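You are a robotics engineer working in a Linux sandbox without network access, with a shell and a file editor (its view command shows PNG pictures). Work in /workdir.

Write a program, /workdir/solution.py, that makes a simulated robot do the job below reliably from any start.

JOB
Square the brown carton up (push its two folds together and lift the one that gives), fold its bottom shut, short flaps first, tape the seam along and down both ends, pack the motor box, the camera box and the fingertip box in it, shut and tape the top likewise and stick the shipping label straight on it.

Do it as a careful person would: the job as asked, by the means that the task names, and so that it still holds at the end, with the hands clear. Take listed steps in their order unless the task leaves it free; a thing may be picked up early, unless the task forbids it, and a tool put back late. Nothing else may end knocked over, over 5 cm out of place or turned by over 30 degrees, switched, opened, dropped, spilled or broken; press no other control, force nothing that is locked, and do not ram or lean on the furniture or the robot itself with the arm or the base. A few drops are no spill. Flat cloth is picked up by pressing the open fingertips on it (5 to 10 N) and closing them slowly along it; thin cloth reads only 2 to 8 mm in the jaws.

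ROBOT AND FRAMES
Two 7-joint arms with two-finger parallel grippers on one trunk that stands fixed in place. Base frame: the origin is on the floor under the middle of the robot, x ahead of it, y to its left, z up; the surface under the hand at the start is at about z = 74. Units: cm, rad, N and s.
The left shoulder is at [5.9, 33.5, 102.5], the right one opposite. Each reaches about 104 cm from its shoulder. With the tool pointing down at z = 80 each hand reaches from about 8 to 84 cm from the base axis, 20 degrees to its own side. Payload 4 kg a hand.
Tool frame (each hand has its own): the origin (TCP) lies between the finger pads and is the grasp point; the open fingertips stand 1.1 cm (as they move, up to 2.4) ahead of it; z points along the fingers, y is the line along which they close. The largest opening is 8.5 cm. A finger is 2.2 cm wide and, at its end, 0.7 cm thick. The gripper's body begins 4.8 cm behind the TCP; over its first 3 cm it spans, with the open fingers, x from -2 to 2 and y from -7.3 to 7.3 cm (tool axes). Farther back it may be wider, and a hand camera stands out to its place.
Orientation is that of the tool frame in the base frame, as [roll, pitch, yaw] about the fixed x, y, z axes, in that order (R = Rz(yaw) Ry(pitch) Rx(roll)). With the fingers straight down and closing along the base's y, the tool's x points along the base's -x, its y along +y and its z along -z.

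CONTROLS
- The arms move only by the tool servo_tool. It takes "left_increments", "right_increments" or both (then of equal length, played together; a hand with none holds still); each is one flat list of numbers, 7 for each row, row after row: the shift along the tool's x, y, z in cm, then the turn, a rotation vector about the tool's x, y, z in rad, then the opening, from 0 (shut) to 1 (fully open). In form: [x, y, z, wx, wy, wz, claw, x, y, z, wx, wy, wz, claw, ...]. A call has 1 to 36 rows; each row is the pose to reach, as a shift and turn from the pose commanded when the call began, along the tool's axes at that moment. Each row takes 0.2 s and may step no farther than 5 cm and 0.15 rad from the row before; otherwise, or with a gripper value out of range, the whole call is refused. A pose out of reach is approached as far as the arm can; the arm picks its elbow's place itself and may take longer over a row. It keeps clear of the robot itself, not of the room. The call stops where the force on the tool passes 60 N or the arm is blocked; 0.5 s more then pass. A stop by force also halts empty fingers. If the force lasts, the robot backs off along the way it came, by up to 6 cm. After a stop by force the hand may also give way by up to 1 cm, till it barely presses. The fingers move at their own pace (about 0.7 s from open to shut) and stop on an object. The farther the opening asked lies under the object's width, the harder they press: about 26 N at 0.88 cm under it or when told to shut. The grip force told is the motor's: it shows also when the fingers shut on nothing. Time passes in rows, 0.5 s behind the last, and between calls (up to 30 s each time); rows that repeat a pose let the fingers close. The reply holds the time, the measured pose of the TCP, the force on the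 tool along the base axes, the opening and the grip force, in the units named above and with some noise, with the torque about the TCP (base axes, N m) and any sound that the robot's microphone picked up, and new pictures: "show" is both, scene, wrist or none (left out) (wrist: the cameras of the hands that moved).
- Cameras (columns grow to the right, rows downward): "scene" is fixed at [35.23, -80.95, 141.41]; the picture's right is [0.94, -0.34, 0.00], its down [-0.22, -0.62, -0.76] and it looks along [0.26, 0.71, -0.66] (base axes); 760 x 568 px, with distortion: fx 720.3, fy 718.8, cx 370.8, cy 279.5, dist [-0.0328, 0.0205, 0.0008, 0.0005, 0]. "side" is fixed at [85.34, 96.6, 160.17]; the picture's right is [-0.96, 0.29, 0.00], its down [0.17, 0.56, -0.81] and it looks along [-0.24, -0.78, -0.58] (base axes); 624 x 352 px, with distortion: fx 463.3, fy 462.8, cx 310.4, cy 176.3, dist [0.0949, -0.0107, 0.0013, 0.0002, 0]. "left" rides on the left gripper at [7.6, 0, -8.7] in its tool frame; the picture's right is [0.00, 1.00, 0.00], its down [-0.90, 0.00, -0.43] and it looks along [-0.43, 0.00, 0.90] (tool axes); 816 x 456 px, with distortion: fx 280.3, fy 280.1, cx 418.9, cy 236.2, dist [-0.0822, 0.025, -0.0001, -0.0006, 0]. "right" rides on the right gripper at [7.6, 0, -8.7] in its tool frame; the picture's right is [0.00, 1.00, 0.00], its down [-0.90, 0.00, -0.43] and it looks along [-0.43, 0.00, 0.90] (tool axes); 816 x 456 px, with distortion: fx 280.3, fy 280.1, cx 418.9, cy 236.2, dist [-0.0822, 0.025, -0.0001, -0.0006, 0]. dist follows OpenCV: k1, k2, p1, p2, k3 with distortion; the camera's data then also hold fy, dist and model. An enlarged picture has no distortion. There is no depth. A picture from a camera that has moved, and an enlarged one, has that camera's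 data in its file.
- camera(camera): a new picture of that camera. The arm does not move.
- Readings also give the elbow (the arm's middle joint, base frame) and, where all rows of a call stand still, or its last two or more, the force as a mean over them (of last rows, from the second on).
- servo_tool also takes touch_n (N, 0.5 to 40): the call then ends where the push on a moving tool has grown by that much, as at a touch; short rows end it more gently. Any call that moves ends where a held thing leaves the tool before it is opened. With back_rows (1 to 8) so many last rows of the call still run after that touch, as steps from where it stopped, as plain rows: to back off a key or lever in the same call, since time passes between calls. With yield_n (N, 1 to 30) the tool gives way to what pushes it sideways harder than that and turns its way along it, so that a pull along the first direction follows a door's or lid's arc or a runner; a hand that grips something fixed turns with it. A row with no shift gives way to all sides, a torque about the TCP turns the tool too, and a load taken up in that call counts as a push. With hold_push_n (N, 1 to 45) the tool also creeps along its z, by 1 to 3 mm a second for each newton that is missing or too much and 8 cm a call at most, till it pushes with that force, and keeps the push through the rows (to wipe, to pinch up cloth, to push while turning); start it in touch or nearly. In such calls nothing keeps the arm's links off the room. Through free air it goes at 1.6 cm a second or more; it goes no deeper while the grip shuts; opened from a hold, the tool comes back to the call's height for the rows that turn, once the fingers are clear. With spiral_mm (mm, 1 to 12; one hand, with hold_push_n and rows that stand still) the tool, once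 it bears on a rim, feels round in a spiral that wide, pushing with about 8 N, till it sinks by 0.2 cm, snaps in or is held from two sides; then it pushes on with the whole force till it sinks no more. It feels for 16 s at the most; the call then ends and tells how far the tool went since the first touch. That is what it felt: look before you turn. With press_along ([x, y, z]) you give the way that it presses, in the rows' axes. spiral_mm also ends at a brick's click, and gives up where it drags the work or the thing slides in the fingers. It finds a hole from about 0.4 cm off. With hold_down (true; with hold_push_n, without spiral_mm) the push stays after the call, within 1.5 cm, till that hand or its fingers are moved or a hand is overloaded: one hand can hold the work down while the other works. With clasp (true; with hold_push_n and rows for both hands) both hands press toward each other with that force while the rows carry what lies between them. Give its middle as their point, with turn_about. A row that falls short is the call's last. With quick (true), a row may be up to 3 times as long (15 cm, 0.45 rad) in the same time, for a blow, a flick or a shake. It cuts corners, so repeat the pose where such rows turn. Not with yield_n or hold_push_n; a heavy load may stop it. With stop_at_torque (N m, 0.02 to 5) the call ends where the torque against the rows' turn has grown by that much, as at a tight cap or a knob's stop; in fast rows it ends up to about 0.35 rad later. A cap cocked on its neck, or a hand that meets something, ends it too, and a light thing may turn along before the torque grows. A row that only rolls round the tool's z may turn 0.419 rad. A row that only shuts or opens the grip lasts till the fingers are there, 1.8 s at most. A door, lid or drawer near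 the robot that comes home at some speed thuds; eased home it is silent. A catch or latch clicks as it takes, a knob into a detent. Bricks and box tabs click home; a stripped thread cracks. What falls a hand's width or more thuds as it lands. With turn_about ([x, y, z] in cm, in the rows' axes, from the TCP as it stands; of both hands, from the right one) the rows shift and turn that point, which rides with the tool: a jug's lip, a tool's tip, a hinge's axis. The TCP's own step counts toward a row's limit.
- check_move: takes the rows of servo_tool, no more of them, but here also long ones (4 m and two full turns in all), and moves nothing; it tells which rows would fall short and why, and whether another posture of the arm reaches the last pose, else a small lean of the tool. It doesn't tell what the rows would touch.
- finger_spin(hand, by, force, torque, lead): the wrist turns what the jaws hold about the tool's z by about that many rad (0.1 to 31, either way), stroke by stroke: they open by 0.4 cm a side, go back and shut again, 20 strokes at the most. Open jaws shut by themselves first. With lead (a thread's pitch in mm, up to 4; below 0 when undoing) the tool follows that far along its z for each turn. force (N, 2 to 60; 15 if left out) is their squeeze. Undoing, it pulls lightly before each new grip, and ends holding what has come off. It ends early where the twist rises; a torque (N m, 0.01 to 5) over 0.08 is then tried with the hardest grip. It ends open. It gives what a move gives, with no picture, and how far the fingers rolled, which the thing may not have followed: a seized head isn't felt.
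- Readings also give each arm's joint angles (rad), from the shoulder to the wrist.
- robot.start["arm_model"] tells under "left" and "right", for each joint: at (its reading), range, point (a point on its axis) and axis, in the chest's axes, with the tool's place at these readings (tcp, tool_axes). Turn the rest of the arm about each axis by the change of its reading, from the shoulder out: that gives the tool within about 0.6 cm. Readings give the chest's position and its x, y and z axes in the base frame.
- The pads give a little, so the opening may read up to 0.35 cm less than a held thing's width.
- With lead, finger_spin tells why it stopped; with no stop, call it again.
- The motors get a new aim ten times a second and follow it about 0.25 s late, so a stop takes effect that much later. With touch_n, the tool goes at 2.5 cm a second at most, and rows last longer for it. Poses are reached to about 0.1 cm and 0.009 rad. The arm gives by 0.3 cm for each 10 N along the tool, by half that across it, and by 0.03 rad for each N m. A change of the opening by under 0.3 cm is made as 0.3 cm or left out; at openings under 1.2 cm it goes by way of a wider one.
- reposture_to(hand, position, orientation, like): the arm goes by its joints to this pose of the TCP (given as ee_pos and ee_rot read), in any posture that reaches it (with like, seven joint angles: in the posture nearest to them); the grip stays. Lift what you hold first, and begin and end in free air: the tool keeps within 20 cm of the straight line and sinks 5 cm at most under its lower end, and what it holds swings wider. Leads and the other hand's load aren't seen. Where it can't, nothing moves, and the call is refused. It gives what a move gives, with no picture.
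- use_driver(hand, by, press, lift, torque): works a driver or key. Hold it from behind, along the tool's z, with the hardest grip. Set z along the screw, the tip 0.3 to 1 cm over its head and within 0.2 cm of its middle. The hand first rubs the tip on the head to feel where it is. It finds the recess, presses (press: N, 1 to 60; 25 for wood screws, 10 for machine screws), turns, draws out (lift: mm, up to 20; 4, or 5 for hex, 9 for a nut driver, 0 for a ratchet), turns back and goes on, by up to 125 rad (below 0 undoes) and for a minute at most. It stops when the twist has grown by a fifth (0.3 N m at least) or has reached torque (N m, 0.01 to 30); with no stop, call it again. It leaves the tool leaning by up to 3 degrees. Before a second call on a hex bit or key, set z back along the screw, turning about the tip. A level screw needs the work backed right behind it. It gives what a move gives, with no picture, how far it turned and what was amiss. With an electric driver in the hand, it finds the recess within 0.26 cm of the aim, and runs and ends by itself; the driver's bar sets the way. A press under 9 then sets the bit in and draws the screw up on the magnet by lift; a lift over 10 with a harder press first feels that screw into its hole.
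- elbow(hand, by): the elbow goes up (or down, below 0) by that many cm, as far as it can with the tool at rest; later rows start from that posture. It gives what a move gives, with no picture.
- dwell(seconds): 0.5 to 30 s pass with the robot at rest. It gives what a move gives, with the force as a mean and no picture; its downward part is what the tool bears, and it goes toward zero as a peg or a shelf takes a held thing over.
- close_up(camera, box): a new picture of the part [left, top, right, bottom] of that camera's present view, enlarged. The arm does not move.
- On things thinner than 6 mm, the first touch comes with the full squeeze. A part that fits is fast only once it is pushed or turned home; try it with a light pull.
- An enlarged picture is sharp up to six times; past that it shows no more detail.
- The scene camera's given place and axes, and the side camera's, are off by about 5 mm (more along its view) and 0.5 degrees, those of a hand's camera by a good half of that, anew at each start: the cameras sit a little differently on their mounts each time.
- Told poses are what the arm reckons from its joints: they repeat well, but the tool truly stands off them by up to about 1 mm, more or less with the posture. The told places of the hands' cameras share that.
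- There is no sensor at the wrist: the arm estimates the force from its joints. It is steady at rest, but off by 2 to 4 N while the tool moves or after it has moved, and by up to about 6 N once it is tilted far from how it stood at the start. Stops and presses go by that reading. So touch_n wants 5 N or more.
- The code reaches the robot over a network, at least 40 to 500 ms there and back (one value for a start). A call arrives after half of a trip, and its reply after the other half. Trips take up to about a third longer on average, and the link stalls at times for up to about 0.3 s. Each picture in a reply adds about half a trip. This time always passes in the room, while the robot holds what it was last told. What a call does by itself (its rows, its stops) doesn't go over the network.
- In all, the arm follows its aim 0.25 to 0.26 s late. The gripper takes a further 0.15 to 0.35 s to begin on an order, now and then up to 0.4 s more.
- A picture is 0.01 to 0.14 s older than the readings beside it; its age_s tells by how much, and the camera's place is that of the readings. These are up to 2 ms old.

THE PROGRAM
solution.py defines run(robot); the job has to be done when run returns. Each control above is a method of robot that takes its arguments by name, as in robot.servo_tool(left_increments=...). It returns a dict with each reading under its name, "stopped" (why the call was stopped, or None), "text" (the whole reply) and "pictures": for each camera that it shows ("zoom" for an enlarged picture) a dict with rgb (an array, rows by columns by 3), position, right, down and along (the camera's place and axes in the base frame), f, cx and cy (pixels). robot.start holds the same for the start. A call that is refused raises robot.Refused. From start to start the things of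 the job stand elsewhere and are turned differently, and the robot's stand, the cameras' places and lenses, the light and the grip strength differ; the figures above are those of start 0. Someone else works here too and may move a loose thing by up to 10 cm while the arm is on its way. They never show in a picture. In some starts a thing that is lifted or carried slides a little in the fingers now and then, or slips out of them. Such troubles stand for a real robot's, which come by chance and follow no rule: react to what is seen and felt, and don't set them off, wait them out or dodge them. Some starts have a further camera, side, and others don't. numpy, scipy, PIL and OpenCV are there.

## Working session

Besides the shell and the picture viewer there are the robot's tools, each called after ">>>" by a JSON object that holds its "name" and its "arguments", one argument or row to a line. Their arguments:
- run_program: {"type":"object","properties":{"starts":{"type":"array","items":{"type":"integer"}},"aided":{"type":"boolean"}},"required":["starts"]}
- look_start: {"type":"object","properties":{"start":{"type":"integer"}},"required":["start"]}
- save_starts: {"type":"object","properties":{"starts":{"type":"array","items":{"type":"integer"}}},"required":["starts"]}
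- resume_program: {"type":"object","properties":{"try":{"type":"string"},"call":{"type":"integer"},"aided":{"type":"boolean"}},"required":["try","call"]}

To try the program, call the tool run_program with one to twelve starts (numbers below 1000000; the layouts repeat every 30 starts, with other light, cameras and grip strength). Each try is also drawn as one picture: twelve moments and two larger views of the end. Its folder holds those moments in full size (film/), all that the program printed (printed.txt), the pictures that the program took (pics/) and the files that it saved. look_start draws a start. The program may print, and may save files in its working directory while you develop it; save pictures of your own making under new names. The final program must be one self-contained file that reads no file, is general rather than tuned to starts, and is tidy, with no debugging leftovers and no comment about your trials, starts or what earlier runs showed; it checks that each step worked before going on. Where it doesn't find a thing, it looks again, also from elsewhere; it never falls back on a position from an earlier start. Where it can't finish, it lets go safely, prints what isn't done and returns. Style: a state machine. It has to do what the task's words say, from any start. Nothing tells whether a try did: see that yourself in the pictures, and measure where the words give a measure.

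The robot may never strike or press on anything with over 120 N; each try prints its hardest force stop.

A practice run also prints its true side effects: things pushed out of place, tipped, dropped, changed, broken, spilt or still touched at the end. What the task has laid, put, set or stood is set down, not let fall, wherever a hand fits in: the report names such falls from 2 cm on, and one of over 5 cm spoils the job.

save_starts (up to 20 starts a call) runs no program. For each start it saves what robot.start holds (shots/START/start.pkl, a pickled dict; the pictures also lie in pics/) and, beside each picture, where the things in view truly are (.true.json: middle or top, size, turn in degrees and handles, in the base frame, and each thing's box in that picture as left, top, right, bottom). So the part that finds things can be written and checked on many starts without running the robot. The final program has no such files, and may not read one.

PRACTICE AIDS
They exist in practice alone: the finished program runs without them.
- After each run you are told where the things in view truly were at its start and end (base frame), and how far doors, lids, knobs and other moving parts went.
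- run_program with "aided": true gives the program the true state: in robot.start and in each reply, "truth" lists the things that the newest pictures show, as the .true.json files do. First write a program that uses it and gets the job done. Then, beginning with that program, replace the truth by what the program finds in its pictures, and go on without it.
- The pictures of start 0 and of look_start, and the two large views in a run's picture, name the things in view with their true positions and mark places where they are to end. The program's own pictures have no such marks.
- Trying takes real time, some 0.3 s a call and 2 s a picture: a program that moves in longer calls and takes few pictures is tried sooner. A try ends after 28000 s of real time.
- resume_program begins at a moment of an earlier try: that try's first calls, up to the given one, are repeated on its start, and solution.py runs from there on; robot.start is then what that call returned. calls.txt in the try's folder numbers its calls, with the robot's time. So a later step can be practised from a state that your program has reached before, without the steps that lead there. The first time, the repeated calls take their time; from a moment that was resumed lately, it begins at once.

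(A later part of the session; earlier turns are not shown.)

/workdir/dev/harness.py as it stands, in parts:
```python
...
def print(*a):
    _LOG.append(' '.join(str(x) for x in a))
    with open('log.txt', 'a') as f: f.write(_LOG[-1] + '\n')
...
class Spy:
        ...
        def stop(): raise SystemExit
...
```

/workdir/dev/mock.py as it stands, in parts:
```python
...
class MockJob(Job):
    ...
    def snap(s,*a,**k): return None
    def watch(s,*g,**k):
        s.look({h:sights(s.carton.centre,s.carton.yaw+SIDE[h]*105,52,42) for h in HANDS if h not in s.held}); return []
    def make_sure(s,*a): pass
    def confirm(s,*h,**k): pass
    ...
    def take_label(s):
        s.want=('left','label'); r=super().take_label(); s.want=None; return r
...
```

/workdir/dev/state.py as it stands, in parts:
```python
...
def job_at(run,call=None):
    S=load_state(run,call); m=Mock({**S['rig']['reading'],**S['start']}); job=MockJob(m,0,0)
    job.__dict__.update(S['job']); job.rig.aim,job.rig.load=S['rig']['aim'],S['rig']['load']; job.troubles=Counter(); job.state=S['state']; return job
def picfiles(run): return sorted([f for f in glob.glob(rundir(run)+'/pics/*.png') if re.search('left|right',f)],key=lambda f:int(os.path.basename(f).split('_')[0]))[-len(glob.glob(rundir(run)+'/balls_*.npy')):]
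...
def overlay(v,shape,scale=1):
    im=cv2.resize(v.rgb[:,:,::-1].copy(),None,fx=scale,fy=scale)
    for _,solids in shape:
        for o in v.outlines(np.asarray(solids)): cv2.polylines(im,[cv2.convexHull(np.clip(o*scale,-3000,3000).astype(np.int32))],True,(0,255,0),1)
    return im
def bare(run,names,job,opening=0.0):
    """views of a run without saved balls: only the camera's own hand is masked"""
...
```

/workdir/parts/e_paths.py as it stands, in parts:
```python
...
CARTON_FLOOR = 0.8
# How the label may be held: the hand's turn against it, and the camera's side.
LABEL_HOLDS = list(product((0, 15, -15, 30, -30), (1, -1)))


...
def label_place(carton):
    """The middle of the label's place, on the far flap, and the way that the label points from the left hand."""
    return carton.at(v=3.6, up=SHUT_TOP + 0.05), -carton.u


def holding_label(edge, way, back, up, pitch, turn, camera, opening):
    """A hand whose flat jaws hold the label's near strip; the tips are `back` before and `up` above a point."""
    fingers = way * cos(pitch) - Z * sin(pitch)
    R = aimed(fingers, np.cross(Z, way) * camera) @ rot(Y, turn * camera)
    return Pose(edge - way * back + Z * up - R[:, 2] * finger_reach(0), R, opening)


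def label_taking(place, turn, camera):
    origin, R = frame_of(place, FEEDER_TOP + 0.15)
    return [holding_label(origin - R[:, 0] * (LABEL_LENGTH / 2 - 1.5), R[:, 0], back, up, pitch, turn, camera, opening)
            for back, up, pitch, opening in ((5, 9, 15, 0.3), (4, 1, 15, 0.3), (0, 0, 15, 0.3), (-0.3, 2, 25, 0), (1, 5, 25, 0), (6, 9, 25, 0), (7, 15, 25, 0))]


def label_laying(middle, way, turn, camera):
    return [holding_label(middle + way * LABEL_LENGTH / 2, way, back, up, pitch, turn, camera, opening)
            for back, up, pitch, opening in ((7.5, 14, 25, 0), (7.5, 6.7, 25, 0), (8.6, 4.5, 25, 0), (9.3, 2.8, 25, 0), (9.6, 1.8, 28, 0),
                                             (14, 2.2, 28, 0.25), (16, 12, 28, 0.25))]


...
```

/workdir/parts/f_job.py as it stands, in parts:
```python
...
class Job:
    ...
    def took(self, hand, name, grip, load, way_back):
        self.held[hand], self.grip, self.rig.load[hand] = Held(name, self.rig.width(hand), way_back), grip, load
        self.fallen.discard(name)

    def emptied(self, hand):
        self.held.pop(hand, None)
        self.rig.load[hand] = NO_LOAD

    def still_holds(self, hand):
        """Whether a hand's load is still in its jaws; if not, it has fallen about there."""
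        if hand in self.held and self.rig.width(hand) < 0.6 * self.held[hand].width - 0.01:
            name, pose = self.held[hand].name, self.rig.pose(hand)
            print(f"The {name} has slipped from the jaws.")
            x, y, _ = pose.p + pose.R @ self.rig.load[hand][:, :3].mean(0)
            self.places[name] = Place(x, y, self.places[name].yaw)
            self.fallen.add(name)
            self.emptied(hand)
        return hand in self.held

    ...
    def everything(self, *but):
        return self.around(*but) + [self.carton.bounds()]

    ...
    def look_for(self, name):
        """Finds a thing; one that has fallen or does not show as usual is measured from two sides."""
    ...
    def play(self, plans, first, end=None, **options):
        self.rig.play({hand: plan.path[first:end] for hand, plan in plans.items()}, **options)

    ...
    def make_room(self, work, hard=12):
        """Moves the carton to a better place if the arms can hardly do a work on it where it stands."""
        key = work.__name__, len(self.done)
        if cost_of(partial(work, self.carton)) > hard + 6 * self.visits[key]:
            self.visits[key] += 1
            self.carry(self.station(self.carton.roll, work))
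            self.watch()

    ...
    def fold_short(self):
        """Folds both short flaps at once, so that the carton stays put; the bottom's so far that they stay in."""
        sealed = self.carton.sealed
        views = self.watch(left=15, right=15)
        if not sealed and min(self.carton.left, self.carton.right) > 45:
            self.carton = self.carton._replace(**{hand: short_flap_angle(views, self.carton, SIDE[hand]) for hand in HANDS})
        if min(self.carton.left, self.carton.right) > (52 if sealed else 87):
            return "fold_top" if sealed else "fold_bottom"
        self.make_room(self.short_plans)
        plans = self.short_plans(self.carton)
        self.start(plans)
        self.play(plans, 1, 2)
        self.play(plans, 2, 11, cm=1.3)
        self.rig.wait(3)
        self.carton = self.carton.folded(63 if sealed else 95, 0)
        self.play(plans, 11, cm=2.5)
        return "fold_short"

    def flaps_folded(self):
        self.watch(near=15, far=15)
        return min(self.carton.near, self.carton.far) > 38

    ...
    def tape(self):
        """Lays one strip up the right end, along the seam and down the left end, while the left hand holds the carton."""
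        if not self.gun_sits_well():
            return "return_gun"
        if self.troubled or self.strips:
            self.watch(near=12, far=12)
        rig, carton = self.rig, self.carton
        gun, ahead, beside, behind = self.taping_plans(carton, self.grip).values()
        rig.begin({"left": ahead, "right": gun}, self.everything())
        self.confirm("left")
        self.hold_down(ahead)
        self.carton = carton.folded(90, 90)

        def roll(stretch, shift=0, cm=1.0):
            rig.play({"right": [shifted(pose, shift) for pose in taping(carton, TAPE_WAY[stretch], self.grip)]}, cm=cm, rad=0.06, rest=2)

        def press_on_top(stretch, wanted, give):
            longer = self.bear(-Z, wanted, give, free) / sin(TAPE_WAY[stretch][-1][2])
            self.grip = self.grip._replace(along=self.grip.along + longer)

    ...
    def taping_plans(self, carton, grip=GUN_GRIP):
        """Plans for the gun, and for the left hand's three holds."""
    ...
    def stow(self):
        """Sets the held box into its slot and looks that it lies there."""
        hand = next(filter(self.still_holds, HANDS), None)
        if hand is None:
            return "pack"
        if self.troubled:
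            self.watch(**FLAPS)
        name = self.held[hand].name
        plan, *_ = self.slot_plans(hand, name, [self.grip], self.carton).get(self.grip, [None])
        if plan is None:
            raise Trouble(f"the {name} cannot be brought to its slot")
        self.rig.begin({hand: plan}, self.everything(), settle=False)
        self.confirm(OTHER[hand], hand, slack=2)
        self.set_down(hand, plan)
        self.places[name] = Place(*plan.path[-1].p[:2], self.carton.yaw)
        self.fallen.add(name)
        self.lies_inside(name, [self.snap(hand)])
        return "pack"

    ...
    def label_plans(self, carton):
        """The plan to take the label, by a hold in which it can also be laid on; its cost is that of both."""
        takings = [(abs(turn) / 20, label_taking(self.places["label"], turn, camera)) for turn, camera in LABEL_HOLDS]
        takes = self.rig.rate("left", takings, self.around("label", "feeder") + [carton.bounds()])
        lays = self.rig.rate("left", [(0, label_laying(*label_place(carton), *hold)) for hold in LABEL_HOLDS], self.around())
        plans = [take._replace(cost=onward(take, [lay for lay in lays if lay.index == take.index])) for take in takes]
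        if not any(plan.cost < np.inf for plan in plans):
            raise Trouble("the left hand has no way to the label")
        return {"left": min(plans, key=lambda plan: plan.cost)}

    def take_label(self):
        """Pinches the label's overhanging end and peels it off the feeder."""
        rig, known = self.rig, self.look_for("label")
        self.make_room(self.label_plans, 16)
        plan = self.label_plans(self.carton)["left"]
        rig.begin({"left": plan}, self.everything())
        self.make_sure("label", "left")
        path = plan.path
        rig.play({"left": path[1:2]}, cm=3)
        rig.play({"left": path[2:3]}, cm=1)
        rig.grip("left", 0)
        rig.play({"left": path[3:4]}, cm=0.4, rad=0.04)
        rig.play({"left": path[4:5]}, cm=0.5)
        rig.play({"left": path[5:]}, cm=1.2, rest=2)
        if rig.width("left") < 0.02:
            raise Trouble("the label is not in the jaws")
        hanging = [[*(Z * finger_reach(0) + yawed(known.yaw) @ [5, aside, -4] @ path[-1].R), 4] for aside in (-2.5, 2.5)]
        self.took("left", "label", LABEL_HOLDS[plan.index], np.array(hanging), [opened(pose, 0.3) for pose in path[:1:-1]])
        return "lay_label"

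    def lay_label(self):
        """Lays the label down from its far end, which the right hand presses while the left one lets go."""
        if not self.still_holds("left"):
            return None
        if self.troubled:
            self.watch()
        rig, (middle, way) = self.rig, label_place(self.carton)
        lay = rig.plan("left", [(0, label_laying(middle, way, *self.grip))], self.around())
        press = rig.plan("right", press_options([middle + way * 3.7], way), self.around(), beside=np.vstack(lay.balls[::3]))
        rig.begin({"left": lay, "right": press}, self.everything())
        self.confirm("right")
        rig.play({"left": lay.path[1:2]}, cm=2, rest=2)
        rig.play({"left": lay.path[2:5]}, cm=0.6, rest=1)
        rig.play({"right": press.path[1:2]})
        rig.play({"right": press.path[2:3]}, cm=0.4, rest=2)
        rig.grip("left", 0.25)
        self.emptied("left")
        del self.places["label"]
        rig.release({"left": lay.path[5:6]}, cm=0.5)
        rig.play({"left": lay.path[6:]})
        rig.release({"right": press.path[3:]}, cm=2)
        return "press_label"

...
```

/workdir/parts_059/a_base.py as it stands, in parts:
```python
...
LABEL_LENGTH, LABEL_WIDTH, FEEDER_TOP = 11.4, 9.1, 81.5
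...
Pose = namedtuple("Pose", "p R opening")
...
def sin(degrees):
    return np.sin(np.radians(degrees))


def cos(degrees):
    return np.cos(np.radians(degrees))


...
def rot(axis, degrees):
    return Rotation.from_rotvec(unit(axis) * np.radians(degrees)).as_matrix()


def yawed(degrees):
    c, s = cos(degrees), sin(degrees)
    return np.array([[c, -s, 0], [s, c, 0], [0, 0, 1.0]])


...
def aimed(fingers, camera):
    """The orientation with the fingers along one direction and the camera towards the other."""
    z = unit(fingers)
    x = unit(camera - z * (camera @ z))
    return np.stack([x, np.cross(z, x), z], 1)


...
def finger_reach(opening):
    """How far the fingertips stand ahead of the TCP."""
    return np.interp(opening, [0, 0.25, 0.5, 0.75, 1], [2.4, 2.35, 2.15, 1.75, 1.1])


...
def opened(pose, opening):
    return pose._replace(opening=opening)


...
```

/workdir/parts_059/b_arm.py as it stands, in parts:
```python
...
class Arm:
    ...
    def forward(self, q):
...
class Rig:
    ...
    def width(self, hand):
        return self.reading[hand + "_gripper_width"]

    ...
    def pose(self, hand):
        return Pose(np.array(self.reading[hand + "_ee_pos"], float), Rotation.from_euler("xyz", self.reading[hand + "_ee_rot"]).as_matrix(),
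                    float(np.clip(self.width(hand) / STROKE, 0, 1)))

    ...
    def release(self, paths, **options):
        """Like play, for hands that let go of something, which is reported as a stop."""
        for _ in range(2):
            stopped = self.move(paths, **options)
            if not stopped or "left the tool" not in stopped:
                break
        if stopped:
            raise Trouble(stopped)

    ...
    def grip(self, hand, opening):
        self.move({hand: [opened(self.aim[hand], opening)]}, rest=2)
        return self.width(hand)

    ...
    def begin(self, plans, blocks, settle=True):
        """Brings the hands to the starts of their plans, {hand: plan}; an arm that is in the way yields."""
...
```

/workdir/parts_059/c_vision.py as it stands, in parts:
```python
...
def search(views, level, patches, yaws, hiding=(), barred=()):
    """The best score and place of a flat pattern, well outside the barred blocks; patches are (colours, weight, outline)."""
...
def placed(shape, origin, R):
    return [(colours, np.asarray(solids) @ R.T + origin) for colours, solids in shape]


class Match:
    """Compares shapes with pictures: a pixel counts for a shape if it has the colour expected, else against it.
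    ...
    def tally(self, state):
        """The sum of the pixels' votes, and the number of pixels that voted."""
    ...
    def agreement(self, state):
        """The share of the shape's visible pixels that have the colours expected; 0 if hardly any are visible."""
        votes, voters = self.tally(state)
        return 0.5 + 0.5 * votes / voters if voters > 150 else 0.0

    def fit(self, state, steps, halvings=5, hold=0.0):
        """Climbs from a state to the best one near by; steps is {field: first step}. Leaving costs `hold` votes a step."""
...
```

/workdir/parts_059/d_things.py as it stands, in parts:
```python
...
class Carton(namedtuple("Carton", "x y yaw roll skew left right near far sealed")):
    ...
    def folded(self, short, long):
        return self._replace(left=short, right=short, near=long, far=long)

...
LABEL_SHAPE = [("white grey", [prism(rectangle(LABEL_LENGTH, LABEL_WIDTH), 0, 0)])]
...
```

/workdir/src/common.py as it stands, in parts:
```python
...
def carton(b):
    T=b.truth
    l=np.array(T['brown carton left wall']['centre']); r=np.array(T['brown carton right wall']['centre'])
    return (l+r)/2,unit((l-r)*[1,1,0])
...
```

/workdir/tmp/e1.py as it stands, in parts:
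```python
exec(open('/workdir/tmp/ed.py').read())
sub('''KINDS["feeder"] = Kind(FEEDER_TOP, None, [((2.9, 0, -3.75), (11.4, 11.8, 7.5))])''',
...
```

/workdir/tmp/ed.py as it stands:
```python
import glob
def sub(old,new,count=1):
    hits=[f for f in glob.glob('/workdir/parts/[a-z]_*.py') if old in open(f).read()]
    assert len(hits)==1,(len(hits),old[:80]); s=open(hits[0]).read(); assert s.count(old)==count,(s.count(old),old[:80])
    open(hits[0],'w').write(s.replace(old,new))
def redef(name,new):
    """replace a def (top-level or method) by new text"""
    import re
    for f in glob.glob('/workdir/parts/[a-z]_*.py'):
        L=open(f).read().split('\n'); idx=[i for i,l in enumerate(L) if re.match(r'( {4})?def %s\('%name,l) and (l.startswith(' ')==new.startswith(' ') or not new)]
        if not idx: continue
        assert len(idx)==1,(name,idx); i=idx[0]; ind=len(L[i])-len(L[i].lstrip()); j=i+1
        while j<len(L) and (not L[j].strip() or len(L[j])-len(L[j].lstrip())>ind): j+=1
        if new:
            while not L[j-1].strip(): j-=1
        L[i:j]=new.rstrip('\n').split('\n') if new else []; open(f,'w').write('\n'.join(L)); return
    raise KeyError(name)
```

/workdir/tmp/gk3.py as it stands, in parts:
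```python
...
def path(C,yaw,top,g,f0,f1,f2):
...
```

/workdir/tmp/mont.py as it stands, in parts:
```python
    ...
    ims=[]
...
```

```bash
cd /workdir; grep -h -A8 -E "^== fold_(top|bottom)" runs/056_*/log.txt runs/060_*/log.txt runs/047_*/log.txt | grep "> watch" | awk '{printf "%d/%d ", $10, $11}'; echo; grep -h -A8 -E "^== fold_short" runs/056_*/log.txt runs/060_*/log.txt | grep "> watch" | awk '{printf "%d/%d ", $8, $9}'; echo; sed -n '/== take_label/,$p' runs/060_start218/log.txt | cut -c1-150 | head -40; P=runs/059_start218/pics; Q=runs/059_start223/pics; python tmp/mont.py $P/560_left.png $Q/534_left.png $(ls runs/060_start218/pics/*_right.png | tail -2 | head -1) $(ls runs/060_start222/pics/*_right.png | tail -2 | head -1) $(ls runs/060_start223/pics/*_right.png | tail -2 | head -1) $(ls runs/056_start101/pics/*_right.png | tail -2 | head -1)
```

```text
45/49 50/45 54/48 48/47 47/50 48/47 47/50 51/47 47/49 49/48 47/48 48/48 56/46 46/48 49/48 48/52 51/48 46/49 49/48 44/50 50/47 51/47 49/46 47/50 50/47 47/49 50/49 46/47 50/46 47/48 48/50 50/48 47/49 50/47 48/48 50/47 47/49 50/47 46/49 50/48 46/49 46/49 46/49 46/49 45/53 
0/1 92/91 1/4 63/63 0/0 95/92 5/3 63/63 0/1 85/91 4/3 63/63 0/0 51/90 3/2 63/63 4/0 94/91 5/5 63/63 -1/2 95/94 8/5 63/63 0/0 95/89 5/2 63/63 0/0 91/92 3/2 63/63 0/0 90/94 -2/5 63/63 2/2 89/93 -3/4 63/63 0/0 96/96 5/2 63/63 0/0 94/90 -1/3 63/63 0/0 94/99 2/6 63/63 0/1 64/89 0/5 63/63 0/0 93/54 5/7 63/63 
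== take_label  call 473  t 1051  cpu 97
  #474 1055s look_for:3 repo l[60.2, 6.7, 102.6] F[-0.0, -1.0, 1.0] w8.52 
  #475 pic111 left
  > agreement 0.97 Place(64.0 -0.7 -5.2)
  > agreement 0.98 Place(64.0 -0.7 -5.2)
  > see label True Place(64.0 -0.7 -5.2) true ([64.1, -0.6, 81.5], -95.0)
  > plan left #1 cost 2.5
  #476 1062s take_label:5 repo l[57.3, -19.7, 106.0] F[-0.0, -1.0, 2.0] w8.52 
  #477 1064s take_label:5 repo l[59.1, -11.2, 99.1] F[0.0, -1.0, 2.0] w8.52 
  #478 1066s take_label:5 repo l[52.6, 0.4, 91.3] F[1.0, -2.0, 1.0] w8.52 
  #479 1068s take_label:5 S l[52.6, 0.4, 91.3] F[1.0, -2.0, 1.0] w2.52 
  #480 pic112 left
  > agreement 0.98 Place(64.0 -0.7 -5.2)
  #481 1069s take_label:8 S l[53.6, 0.3, 83.3] F[-1.0, -1.0, 2.0] w2.52 
  #482 1071s take_label:9 S l[57.6, -0.0, 82.2] F[-0.0, -1.0, 2.0] w2.52 
  #483 1073s take_label:10 S l[57.7, -0.1, 82.7] F[-0.0, -0.0, 6.0] w0.03 
  #484 1075s take_label:11 S l[58.0, -0.1, 84.6] F[0.0, 0.0, 0.0] w0.03 
  #485 1077s take_label:12 S l[56.7, -0.0, 87.7] F[0.0, 0.0, -1.0] w0.03 
  #486 1080s take_label:13 S l[50.7, 0.5, 97.6] F[0.0, -0.0, -0.0] w0.03 
== lay_label  call 486  t 1080  cpu 99
  > plan left #0 cost 1.8
  #487 1085s lay_label:9 repo l[54.6, -5.3, 94.4] F[0.0, 1.0, 3.0] w0.03 
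  #488 1088s lay_label:9 repo l[52.4, -10.2, 97.4] F[1.0, 1.0, 1.0] w0.03 
  #489 1091s lay_label:9 repo l[51.1, -21.3, 99.6] F[-1.0, 0.0, 1.0] w0.03 
  > plan right #0 cost 0.2
  #490 1096s lay_label:9 repo r[53.5, -29.8, 97.4] F[0.0, -1.0, -2.0] w5.97 
  #491 1098s lay_label:9 S l[51.0, -21.3, 99.6] F[-0.0, 0.0, 0.0] w0.03 r[53.4, -29.6, 97.3] F[0.0, -1.0, -2.0] w0.00 
  #492 pic113 right
  > confirm 
  #493 1100s lay_label:11 S l[51.0, -21.3, 92.2] F[1.0, -0.0, 3.0] w0.03 
  #494 1103s lay_label:12 S l[50.5, -19.4, 87.4] F[0.0, 1.0, 2.0] w0.03 
  #495 1104s lay_label:13 S r[53.4, -29.6, 88.4] F[2.0, 1.0, 2.0] w0.00 
  #496 1106s lay_label:14 S r[53.5, -29.7, 87.1] F[-1.0, 0.0, 14.0] w0.00 
  #497 1108s lay_label:15 S l[50.4, -19.4, 87.4] F[0.0, 1.0, 2.0] w2.07 
  #498 1110s lay_label:18 S l[49.3, -15.1, 87.9] F[1.0, -1.0, 0.0] w2.07 
  #499 1112s lay_label:19 S l[48.7, -13.3, 97.6] F[2.0, 1.0, 2.0] w2.07 
  #500 1114s lay_label:20 S r[53.4, -29.6, 97.3] F[4.0, -0.0, -1.0] w0.00 
== press_label  call 500  t 1114  cpu 101
  > plan right #0 cost 0.0
  #501 1116s press_label:4 S r[53.4, -29.6, 97.4] F[3.0, -0.0, -1.0] w0.00 
```

View /workdir/tmp/o.png

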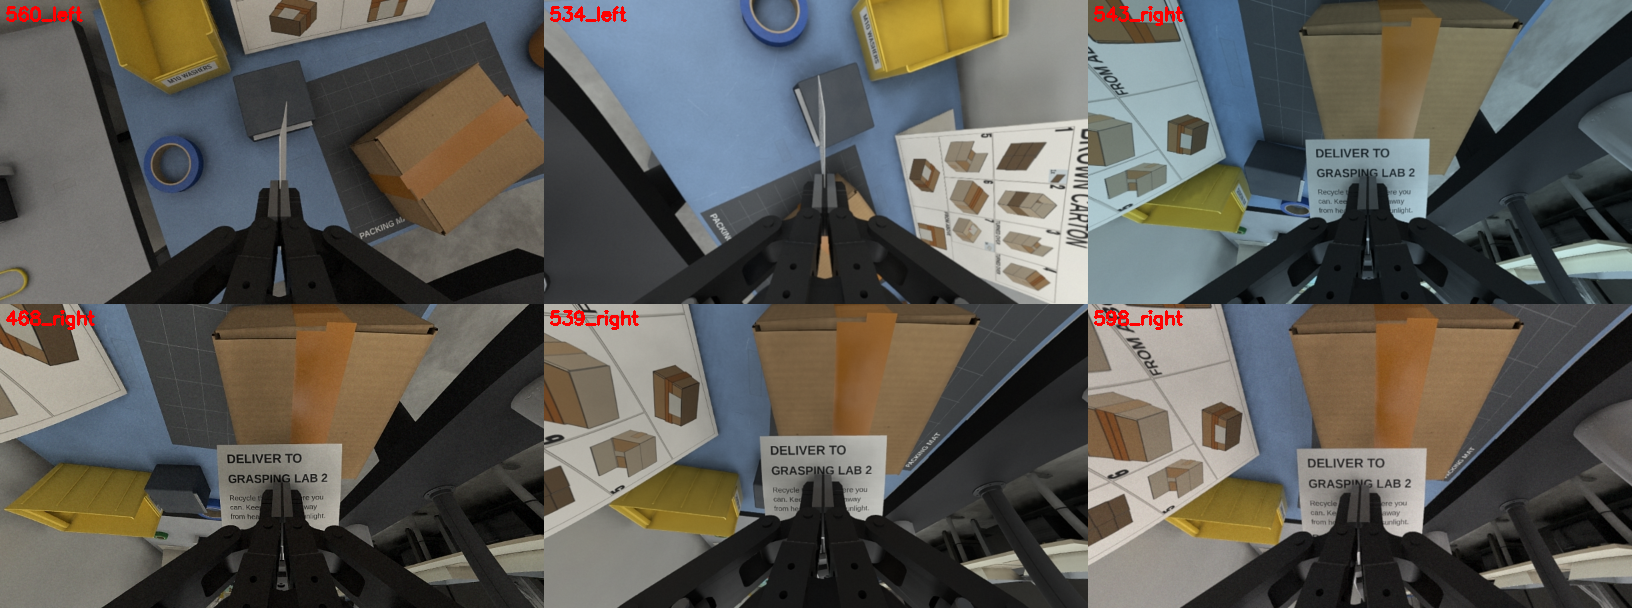

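```bash
cd /workdir; python - <<'E'
exec(open('/workdir/tmp/ed.py').read())
sub('''# How the label may be held: the hand's turn against it, and the camera's side.
LABEL_HOLDS = list(product((0, 15, -15, 30, -30), (1, -1)))
''','''# How the label may be held: the hand's turn against it, the camera's side, and how far the label droops.
Pinch = namedtuple("Pinch", "turn camera droop", defaults=(10.0,))
LABEL_HOLDS = [Pinch(turn, camera) for turn, camera in product((0, 15, -15, 30, -30), (1, -1))]
''')
redef('holding_label','''def holding_label(edge, way, back, up, pitch, pinch, opening):
    """A hand whose flat jaws hold the label's near strip; the tips are `back` before and `up` above a point."""
    fingers = way * cos(pitch) - Z * sin(pitch)
    R = aimed(fingers, np.cross(Z, way) * pinch.camera) @ rot(Y, pinch.turn * pinch.camera)
    return Pose(edge - way * back + Z * up - R[:, 2] * finger_reach(0), R, opening)


def hanging_label(pose, pinch):
    """The label's own origin and axes as it hangs from the jaws of a hand."""
    across, normal, along = (pose.R @ rot(Y, -pinch.turn * pinch.camera) @ rot(X, pinch.droop * pinch.camera)).T
    return pose.p + pose.R[:, 2] * finger_reach(0) + along * (LABEL_LENGTH / 2 - 1.5), np.stack([along, across, normal], 1)
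''')
sub('def label_taking(place, turn, camera):','def label_taking(place, pinch):')
sub('R[:, 0], back, up, pitch, turn, camera, opening)','R[:, 0], back, up, pitch, pinch, opening)')
sub('def label_laying(middle, way, turn, camera):','def label_laying(middle, way, pinch):')
sub('way, back, up, pitch, turn, camera, opening)\n            for back, up, pitch, opening in ((7.5','way, back, up, pitch, pinch, opening)\n            for back, up, pitch, opening in ((7.5')
sub('''[(abs(turn) / 20, label_taking(self.places["label"], turn, camera)) for turn, camera in LABEL_HOLDS]''','''[(abs(pinch.turn) / 20, label_taking(self.places["label"], pinch)) for pinch in LABEL_HOLDS]''')
sub('''label_laying(*label_place(carton), *hold)) for hold in LABEL_HOLDS]''','''label_laying(*label_place(carton), pinch)) for pinch in LABEL_HOLDS]''')
sub('''label_laying(middle, way, *self.grip)''','''label_laying(middle, way, self.grip)''')
E
cat > tmp/l7.py <<'E'
exec(open('/workdir/dev/state.py').read())
ims=[]
for d in sorted(glob.glob('runs/04[4-7]_*')+glob.glob('runs/056_*')+glob.glob('runs/060_*')):
    fs=sorted(glob.glob(d+'/state_*_lay_label.txt'))
    if not fs: continue
    run=os.path.basename(d); call=int(fs[0].split('_')[-3]); job=job_at(run,call)
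    txt=open(d+'/log.txt').read().split('== lay_label')[1].split('== ')[0]
    c,n=map(int,re.search(r'#(\d+) pic(\d+) right',txt).groups())
    q=[eval(l) for l in open(d+'/q.txt')]; q=[e for e in q if e[0]<c][-1]
    tcp,tool,_,_=job.rig.arms['left'].forward(np.array([q[2]])); pose=Pose(tcp[0],tool[0],0)
    v,=bare(run,[int(os.path.basename(picfiles(run)[n-1])[:3])],job)
    m=Match([v],lambda p,_:placed(LABEL_SHAPE,*hanging_label(pose,p)))
    g=Pinch(*job.grip[:2]); out=[]
    for off in (0,12,-12):
        f=m.fit(g._replace(turn=g.turn+off),{'turn':5,'droop':8},4); out.append('%5.1f %5.1f a %.2f'%(f.turn-g.turn,f.droop,m.agreement(f)))
    print(run,g[:2],'n %d'%m.tally(f)[1],' | '.join(out),flush=True)
    if len(ims)<9: ims.append(cv2.resize(overlay(v,placed(LABEL_SHAPE,*hanging_label(pose,f)))[130:400,200:640],None,fx=1.2,fy=1.2))
cv2.imwrite('tmp/o.png',np.vstack([np.hstack(ims[i:i+3]) for i in (0,3,6)]))
E
python tmp/l7.py
```

```text
Traceback (most recent call last):
  File "/workdir/tmp/l7.py", line 9, in <module>
    q=[eval(l) for l in open(d+'/q.txt')]; q=[e for e in q if e[0]<c][-1]
                        ~~~~^^^^^^^^^^^^
FileNotFoundError: [Errno 2] No such file or directory: 'runs/044_start0/q.txt'
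```

View /workdir/tmp/o.png

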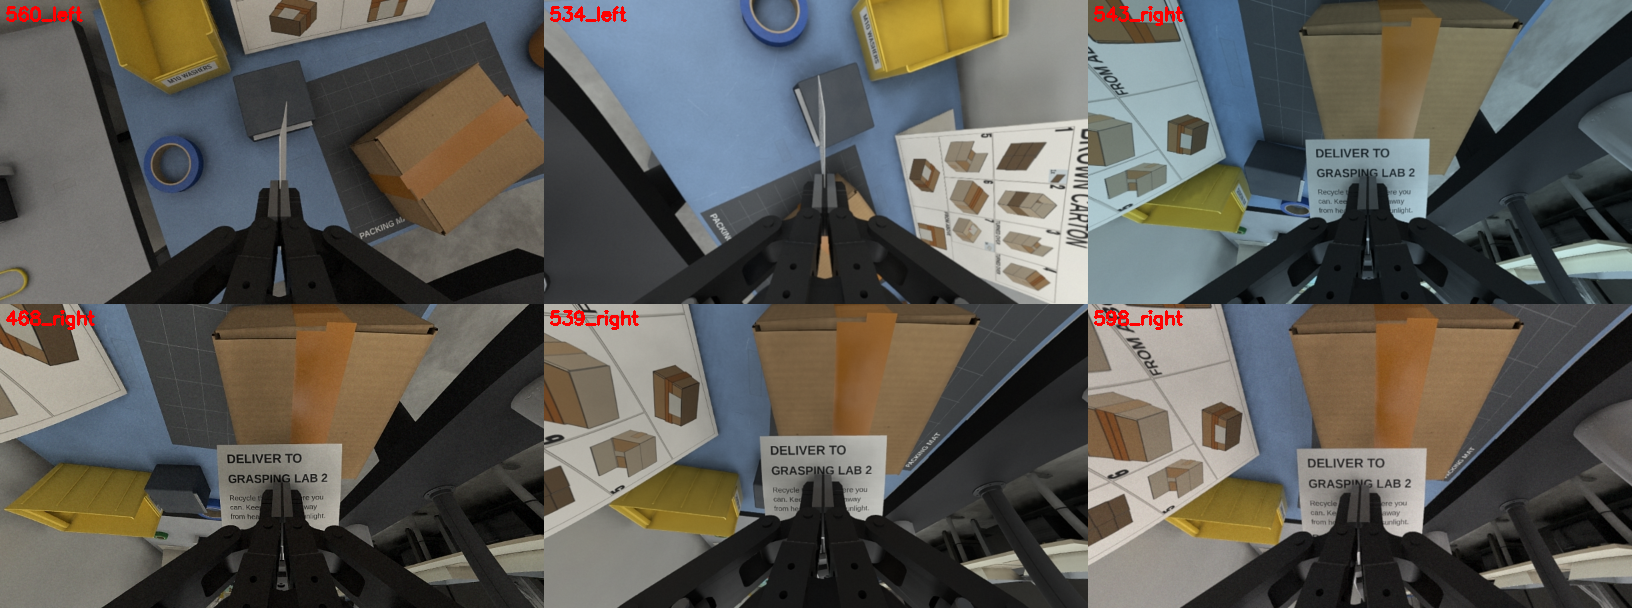

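```bash
cd /workdir; python - <<'E'
s=open('tmp/l7.py').read().split('\n')
s=[l for l in s if 'q.txt' not in l]
s=[("    pose=label_laying(*label_place(job.carton),Pinch(*job.grip[:2]))[0]" if 'forward' in l else l) for l in s]
open('tmp/l7.py','w').write('\n'.join(s))
E
python tmp/l7.py
```

```text
044_start0 (15, 1) n 16984   2.5   8.0 a 0.85 |   2.3   8.0 a 0.85 |   2.4   8.0 a 0.85
044_start17 (15, 1) n 17410   0.0   7.0 a 0.86 |   1.1   8.0 a 0.86 |   1.1   8.0 a 0.86
044_start21 (0, 1) n 17274  -1.2   7.0 a 0.84 |  -0.8   6.5 a 0.84 |  -0.8   6.5 a 0.84
044_start3 (0, 1) n 16006   0.3  11.5 a 0.77 |   0.1  11.5 a 0.77 |   0.2  11.5 a 0.77
045_start1 (15, 1) n 17207   0.0   8.0 a 0.85 |   0.1   8.0 a 0.85 |   0.2   8.5 a 0.85
045_start11 (0, 1) n 17058   0.0  11.5 a 0.93 |   0.1  12.0 a 0.93 |   0.2  12.0 a 0.93
045_start13 (15, 1) n 17938  -1.9   9.5 a 0.88 |  -1.8  10.0 a 0.88 |  -2.0   9.0 a 0.88
045_start18 (30, 1) n 17893   2.5   8.0 a 0.86 |   2.3   8.0 a 0.86 |   2.4   8.0 a 0.86
045_start2 (15, 1) n 16485  -0.9  12.0 a 0.92 |  -1.1  12.0 a 0.92 |  -0.8  13.0 a 0.92
045_start27 (0, 1) n 16576   0.6  13.0 a 0.89 |   0.4  11.5 a 0.89 |   0.5  13.0 a 0.89
045_start4 (30, 1) n 18045  -0.9  12.0 a 0.88 |  -0.8  12.0 a 0.88 |  -0.8  12.0 a 0.88
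045_start5 (0, 1) n 16596   0.9   5.0 a 0.83 |   1.1   5.0 a 0.83 |   1.1   5.0 a 0.83
045_start7 (0, 1) n 17152   0.9  13.5 a 0.90 |   1.1  13.0 a 0.90 |   1.1  13.0 a 0.90
045_start9 (15, -1) n 16684   0.3   6.0 a 0.83 |   0.1   5.5 a 0.83 |   0.2   6.0 a 0.83
047_start12 (0, -1) n 18131   0.0  12.0 a 0.90 |  -0.2  12.0 a 0.90 |  -0.1  12.0 a 0.90
047_start15 (15, -1) n 16334   1.6   9.0 a 0.85 |   1.4   9.0 a 0.85 |   1.8  10.0 a 0.85
047_start16 (15, -1) n 17027  -0.3   8.0 a 0.87 |  -0.2   8.0 a 0.87 |  -0.1   8.0 a 0.87
047_start19 (0, -1) n 16317   0.0  10.5 a 0.88 |  -0.2  11.0 a 0.88 |  -0.1  11.0 a 0.88
056_start101 (15, -1) n 19087   0.0  10.0 a 0.79 |   2.6   3.5 a 0.78 |   2.7   3.5 a 0.78
056_start108 (30, 1) n 15812  -0.3   3.0 a 0.80 |  -0.2   3.0 a 0.80 |  -0.4   3.0 a 0.80
056_start111 (15, 1) n 16716   0.3   9.0 a 0.87 |   0.4   9.0 a 0.87 |   0.5   9.0 a 0.87
056_start113 (0, -1) n 17487  -0.3  11.5 a 0.88 |  -0.2  11.5 a 0.88 |  -0.4  12.0 a 0.88
056_start114 (0, 1) n 18072   2.2   5.0 a 0.81 |   1.7   4.5 a 0.81 |   1.8   4.5 a 0.81
056_start117 (0, -1) n 17932   1.2  12.0 a 0.86 |   1.1  12.5 a 0.86 |   1.1  12.5 a 0.86
056_start118 (15, -1) n 16234   1.9  12.0 a 0.91 |   1.7  12.0 a 0.91 |   1.8  12.0 a 0.91
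056_start119 (0, -1) n 16936   0.0   7.5 a 0.88 |  -0.5   7.5 a 0.89 |  -0.1   7.5 a 0.88
056_start90 (15, -1) n 18157   0.6  12.0 a 0.88 |   0.8  12.0 a 0.88 |   0.8  11.5 a 0.87
056_start93 (15, 1) n 17478   1.6  13.0 a 0.88 |   1.4  13.5 a 0.88 |   1.4  13.0 a 0.88
060_start218 (0, -1) n 16411   0.3  10.5 a 0.88 |   0.4  10.0 a 0.88 |   0.5  10.0 a 0.88
060_start222 (0, -1) n 17130  -0.6  14.0 a 0.70 |  -0.5  14.0 a 0.70 |  -0.8  14.0 a 0.70
060_start223 (15, -1) n 16084   0.6   9.5 a 0.85 |   0.8   9.5 a 0.85 |   0.5   9.0 a 0.85
```

View /workdir/tmp/o.png

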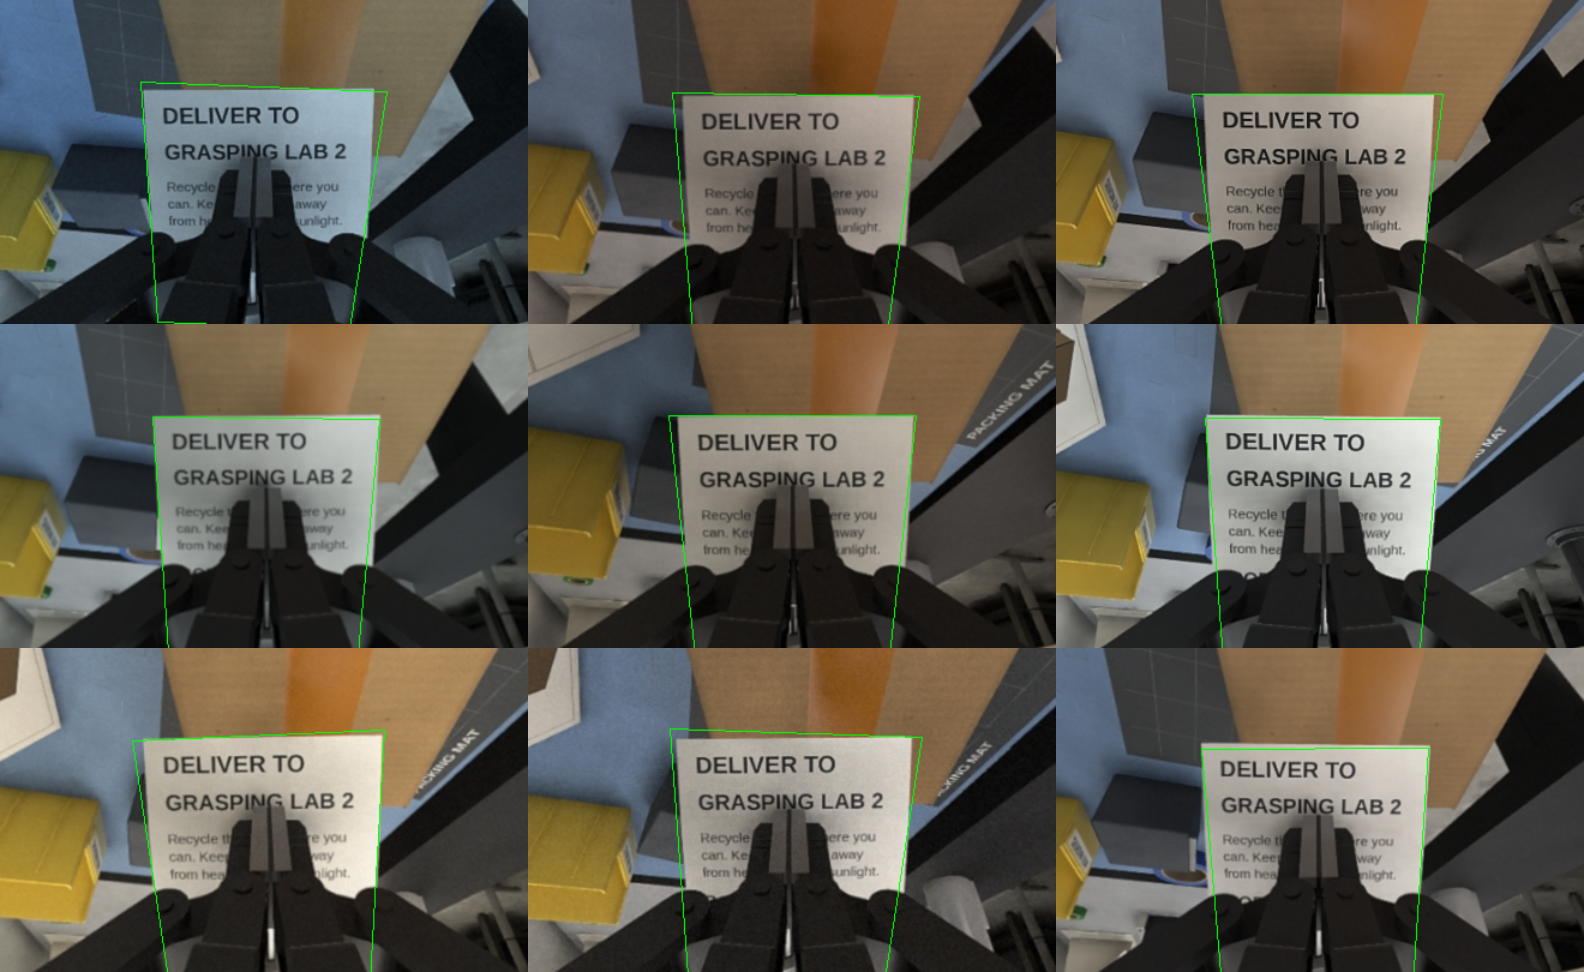

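```bash
cd /workdir; python - <<'E'
exec(open('/workdir/tmp/ed.py').read())
sub('''        """Whether a hand's load is still in its jaws; if not, it has fallen about there."""
        if hand in self.held and self.rig.width(hand) < 0.6 * self.held[hand].width - 0.01:''','''        """Whether a hand's load is still in its jaws; if not, it has fallen about there. The label is too thin to tell."""
        if hand in self.held and self.rig.width(hand) < 0.6 * self.held[hand].width - 0.1:''')
redef('take_label','''    def take_label(self):
        """Pinches the label's overhanging end and peels it off the feeder."""
        if "left" in self.held:
            return "lay_label"
        rig, known = self.rig, self.look_for("label")
        self.make_room(self.label_plans, 16)
        plan = self.label_plans(self.carton)["left"]
        rig.begin({"left": plan}, self.everything())
        self.make_sure("label", "left")
        path = plan.path
        rig.play({"left": path[1:2]}, cm=3)
        rig.play({"left": path[2:3]}, cm=1)
        rig.grip("left", 0)
        hanging = [[*(Z * finger_reach(0) + yawed(known.yaw) @ [5, aside, -4] @ path[-1].R), 4] for aside in (-2.5, 2.5)]
        self.took("left", "label", LABEL_HOLDS[plan.index], np.array(hanging), [opened(pose, 0.3) for pose in path[:1:-1]])
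        for pose, cm, rad in zip(path[3:], (0.4, 0.5, 1.2, 1.2), (0.04, 0.1, 0.1, 0.1)):
            rig.release({"left": [pose]}, cm=cm, rad=rad)
        return "lay_label"

    def measure_pinch(self):
        """How the label hangs from the left hand, as the right one sees it; None if it is neither seen nor felt."""
        view, pose = self.snap("right", load_hidden=False), self.rig.pose("left")
        match = Match([view], lambda pinch, _: placed(LABEL_SHAPE, *hanging_label(pose, pinch)))
        pinch = match.fit(self.grip, {"turn": 5, "droop": 8}, 4, hold=30)
        if match.agreement(pinch) > 0.62:
            return pinch
        return self.grip if self.rig.width("left") > 0.015 else None
''')
sub('''        if not self.still_holds("left"):
            return None
        if self.troubled:
            self.watch()
        rig, (middle, way)''','''        if self.troubled:
            self.watch()
        rig, (middle, way)''')
sub('''        self.confirm("right")
        rig.play({"left": lay.path[1:2]}, cm=2, rest=2)
        rig.play({"left": lay.path[2:5]}, cm=0.6, rest=1)
''','''        self.confirm("right")
        pinch = self.measure_pinch()
        if pinch is None:
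            self.emptied("left")
            return "take_label"
        if abs(pinch.turn - self.grip.turn) > 4 and self.visits["lay_label"] < 4:
            self.grip = pinch
            return "lay_label"
        for pose, cm in zip(lay.path[1:5], (2, 0.6, 0.6, 0.6)):
            rig.release({"left": [pose]}, cm=cm)
''')
sub('''        """Like play, for hands that let go of something, which is reported as a stop."""''','''        """Like play, but goes on after the stop that is reported when something leaves the jaws, or seems to."""''')
sub('''        views = self.watch(left=15, right=15)
''','''        views = self.watch_flaps("left", "right")
''')
redef('flaps_folded','''    def watch_flaps(self, *flaps):
        """Like watch, for flaps of which each may have stayed open."""
        angles = product(*({getattr(self.carton, flap), 0} for flap in flaps))
        return self.watch(*(self.carton._replace(**dict(zip(flaps, each))) for each in angles), **dict.fromkeys(flaps, 15))

    def flaps_folded(self):
        """Whether both long flaps stand as folded card springs back; if not, they are taken to be open."""
        self.watch_flaps("near", "far")
        if all(38 < angle < 80 for angle in (self.carton.near, self.carton.far)):
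            return True
        self.carton = self.carton.folded(63 if self.carton.sealed else 92, 0)
        return False
''')
sub('''        gun, ahead, beside, behind = self.taping_plans(carton, self.grip).values()
''','''        try:
            gun, ahead, beside, behind = self.taping_plans(carton, self.grip).values()
        except Trouble:
            return "return_gun"
''')
E
cat runs/04[4-7]_*/log.txt runs/056_*/log.txt runs/060_*/log.txt runs/059_*/printed.txt | grep -E "^[a-z_]+: |^The .*slipped|^The tape|^The label" | sed -E 's/in row [0-9]+ //; s/; the commanded.*//' | sort | uniq -c | sort -rn | cut -c1-150; grep -L inject runs/04[4-7]_*/log.txt | wc -l
```

```text
     24 fetch_gun: the right hand has no way to take the gun
     21 The gun has slipped from the jaws.
     11 fetch_gun: the gun is not seen
     10 take_label: there is no place to work on the carton
      8 tape: INJECTED: the held thing left the tool
      6 stow: INJECTED: the held thing left the tool
      6 The camera box has slipped from the jaws.
      5 return_gun: INJECTED: the held thing left the tool
      5 The motor box has slipped from the jaws.
      4 turn: there is no place to work on the carton
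      4 pack: no hand can get at the motor box
      4 fold_short: the carton has been moved
      4 fetch_gun: there is no place to work on the carton
      3 pack: the camera box is not in the jaws
      3 pack: the camera box has been moved
      3 pack: no hand can get at the camera box
      3 The fingertip box has slipped from the jaws.
      2 turn: stopped (left hand): the held thing left the tool
      2 tape: the roller does not meet the carton
      2 tape: the right hand meets nothing to press on
      2 tape: the carton has been moved
      2 tape: the arms have no way to tape the carton
      2 tape: stopped (right hand): the held thing left the tool
      2 take_label: the label is not seen
      2 take_label: the label has been moved
      2 stow: stopped (right hand): the held thing left the tool
      2 return_gun: stopped (right hand): the held thing left the tool
      2 pack: the motor box has been moved
      2 pack: the fingertip box has been moved
      2 The tape gun is not put back.
      1 turn: it found no way there; nothing moved
      1 tape: stopped (right hand): the arm was blocked (forearm on the robot's body)
      1 tape: it found no way there; nothing moved
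      1 take_label: the label is not in the jaws
      1 take_label: stopped (left hand): the held thing left the tool
      1 stow: the carton has been moved
      1 square: it found no way there; nothing moved
      1 return_gun: the right arm has no way to do it
      1 return_gun: it found no way there; nothing moved
      1 pack: the fingertip box is not in the jaws
      1 pack: stopped (right hand): the force on the tool changed by as much as was asked
      1 fetch_gun: stopped (right hand): the held thing left the tool
22
```

```bash
cd /workdir; ls; ls parts dev; wc -l parts/*.py; cat mk.sh; cat dev/mk2.sh; ls runs | tail -20
```

```text
__pycache__
dev
mk.sh
parts
parts_042
parts_044
parts_045
parts_047
parts_051
parts_056
parts_059
pics
runs
shots
solution.py
src
start0
tmp
dev:
elbow.py
exp_tape.py
fmap.py
harness.py
legs.py
lg.sh
load.py
mk2.sh
mock.py
state.py
survey.py
watches.py

parts:
a_base.py
b_arm.py
c_vision.py
d_things.py
e_paths.py
f_job.py
   138 parts/a_base.py
   407 parts/b_arm.py
   253 parts/c_vision.py
   285 parts/d_things.py
   314 parts/e_paths.py
   995 parts/f_job.py
  2392 total
#!/bin/bash
# ./mk.sh [statefile[:stop] ...]   builds solution.py with the dev harness
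cd /workdir; cat parts/[a-z]_*.py dev/harness.py > solution.py
for a in "$@"; do python3 -c "import sys;f,_,s=sys.argv[1].partition(':');print('RESUMES.append(%r)'%((open(f).read(),s),))" $a >> solution.py; done
python3 -m py_compile solution.py && echo built
#!/bin/bash
# dev/mk2.sh seeds... : runs the mock on two cores; env STOP WHY WLIM LIM
cd /workdir; export OMP_NUM_THREADS=1; A=(); B=(); i=0
for s in "$@"; do if (( i++ % 2 )); then B+=($s); else A+=($s); fi; done
python3 dev/mock.py "${A[@]}" > tmp/mA.txt 2>&1 & python3 dev/mock.py "${B[@]}" > tmp/mB.txt 2>&1; wait
cat tmp/mA.txt tmp/mB.txt | sed 's/Not done: [a-z ,]*\.//; s/The carton is packed.*/OK/' | tr '\n' '~' | sed 's/~ *~/~/g; s/~   \([^wp]\)/ \1/g; s/~   p\([^a]\)/ p\1/g; s/~   pac/ pac/g' | tr '~' '\n'
056_start91
056_start93
056_start94
057_start94
058_start91
059_start212
059_start215
059_start216
059_start217
059_start218
059_start219
059_start220
059_start222
059_start223
059_start224
059_start225
059_start226
060_start218
060_start222
060_start223
```

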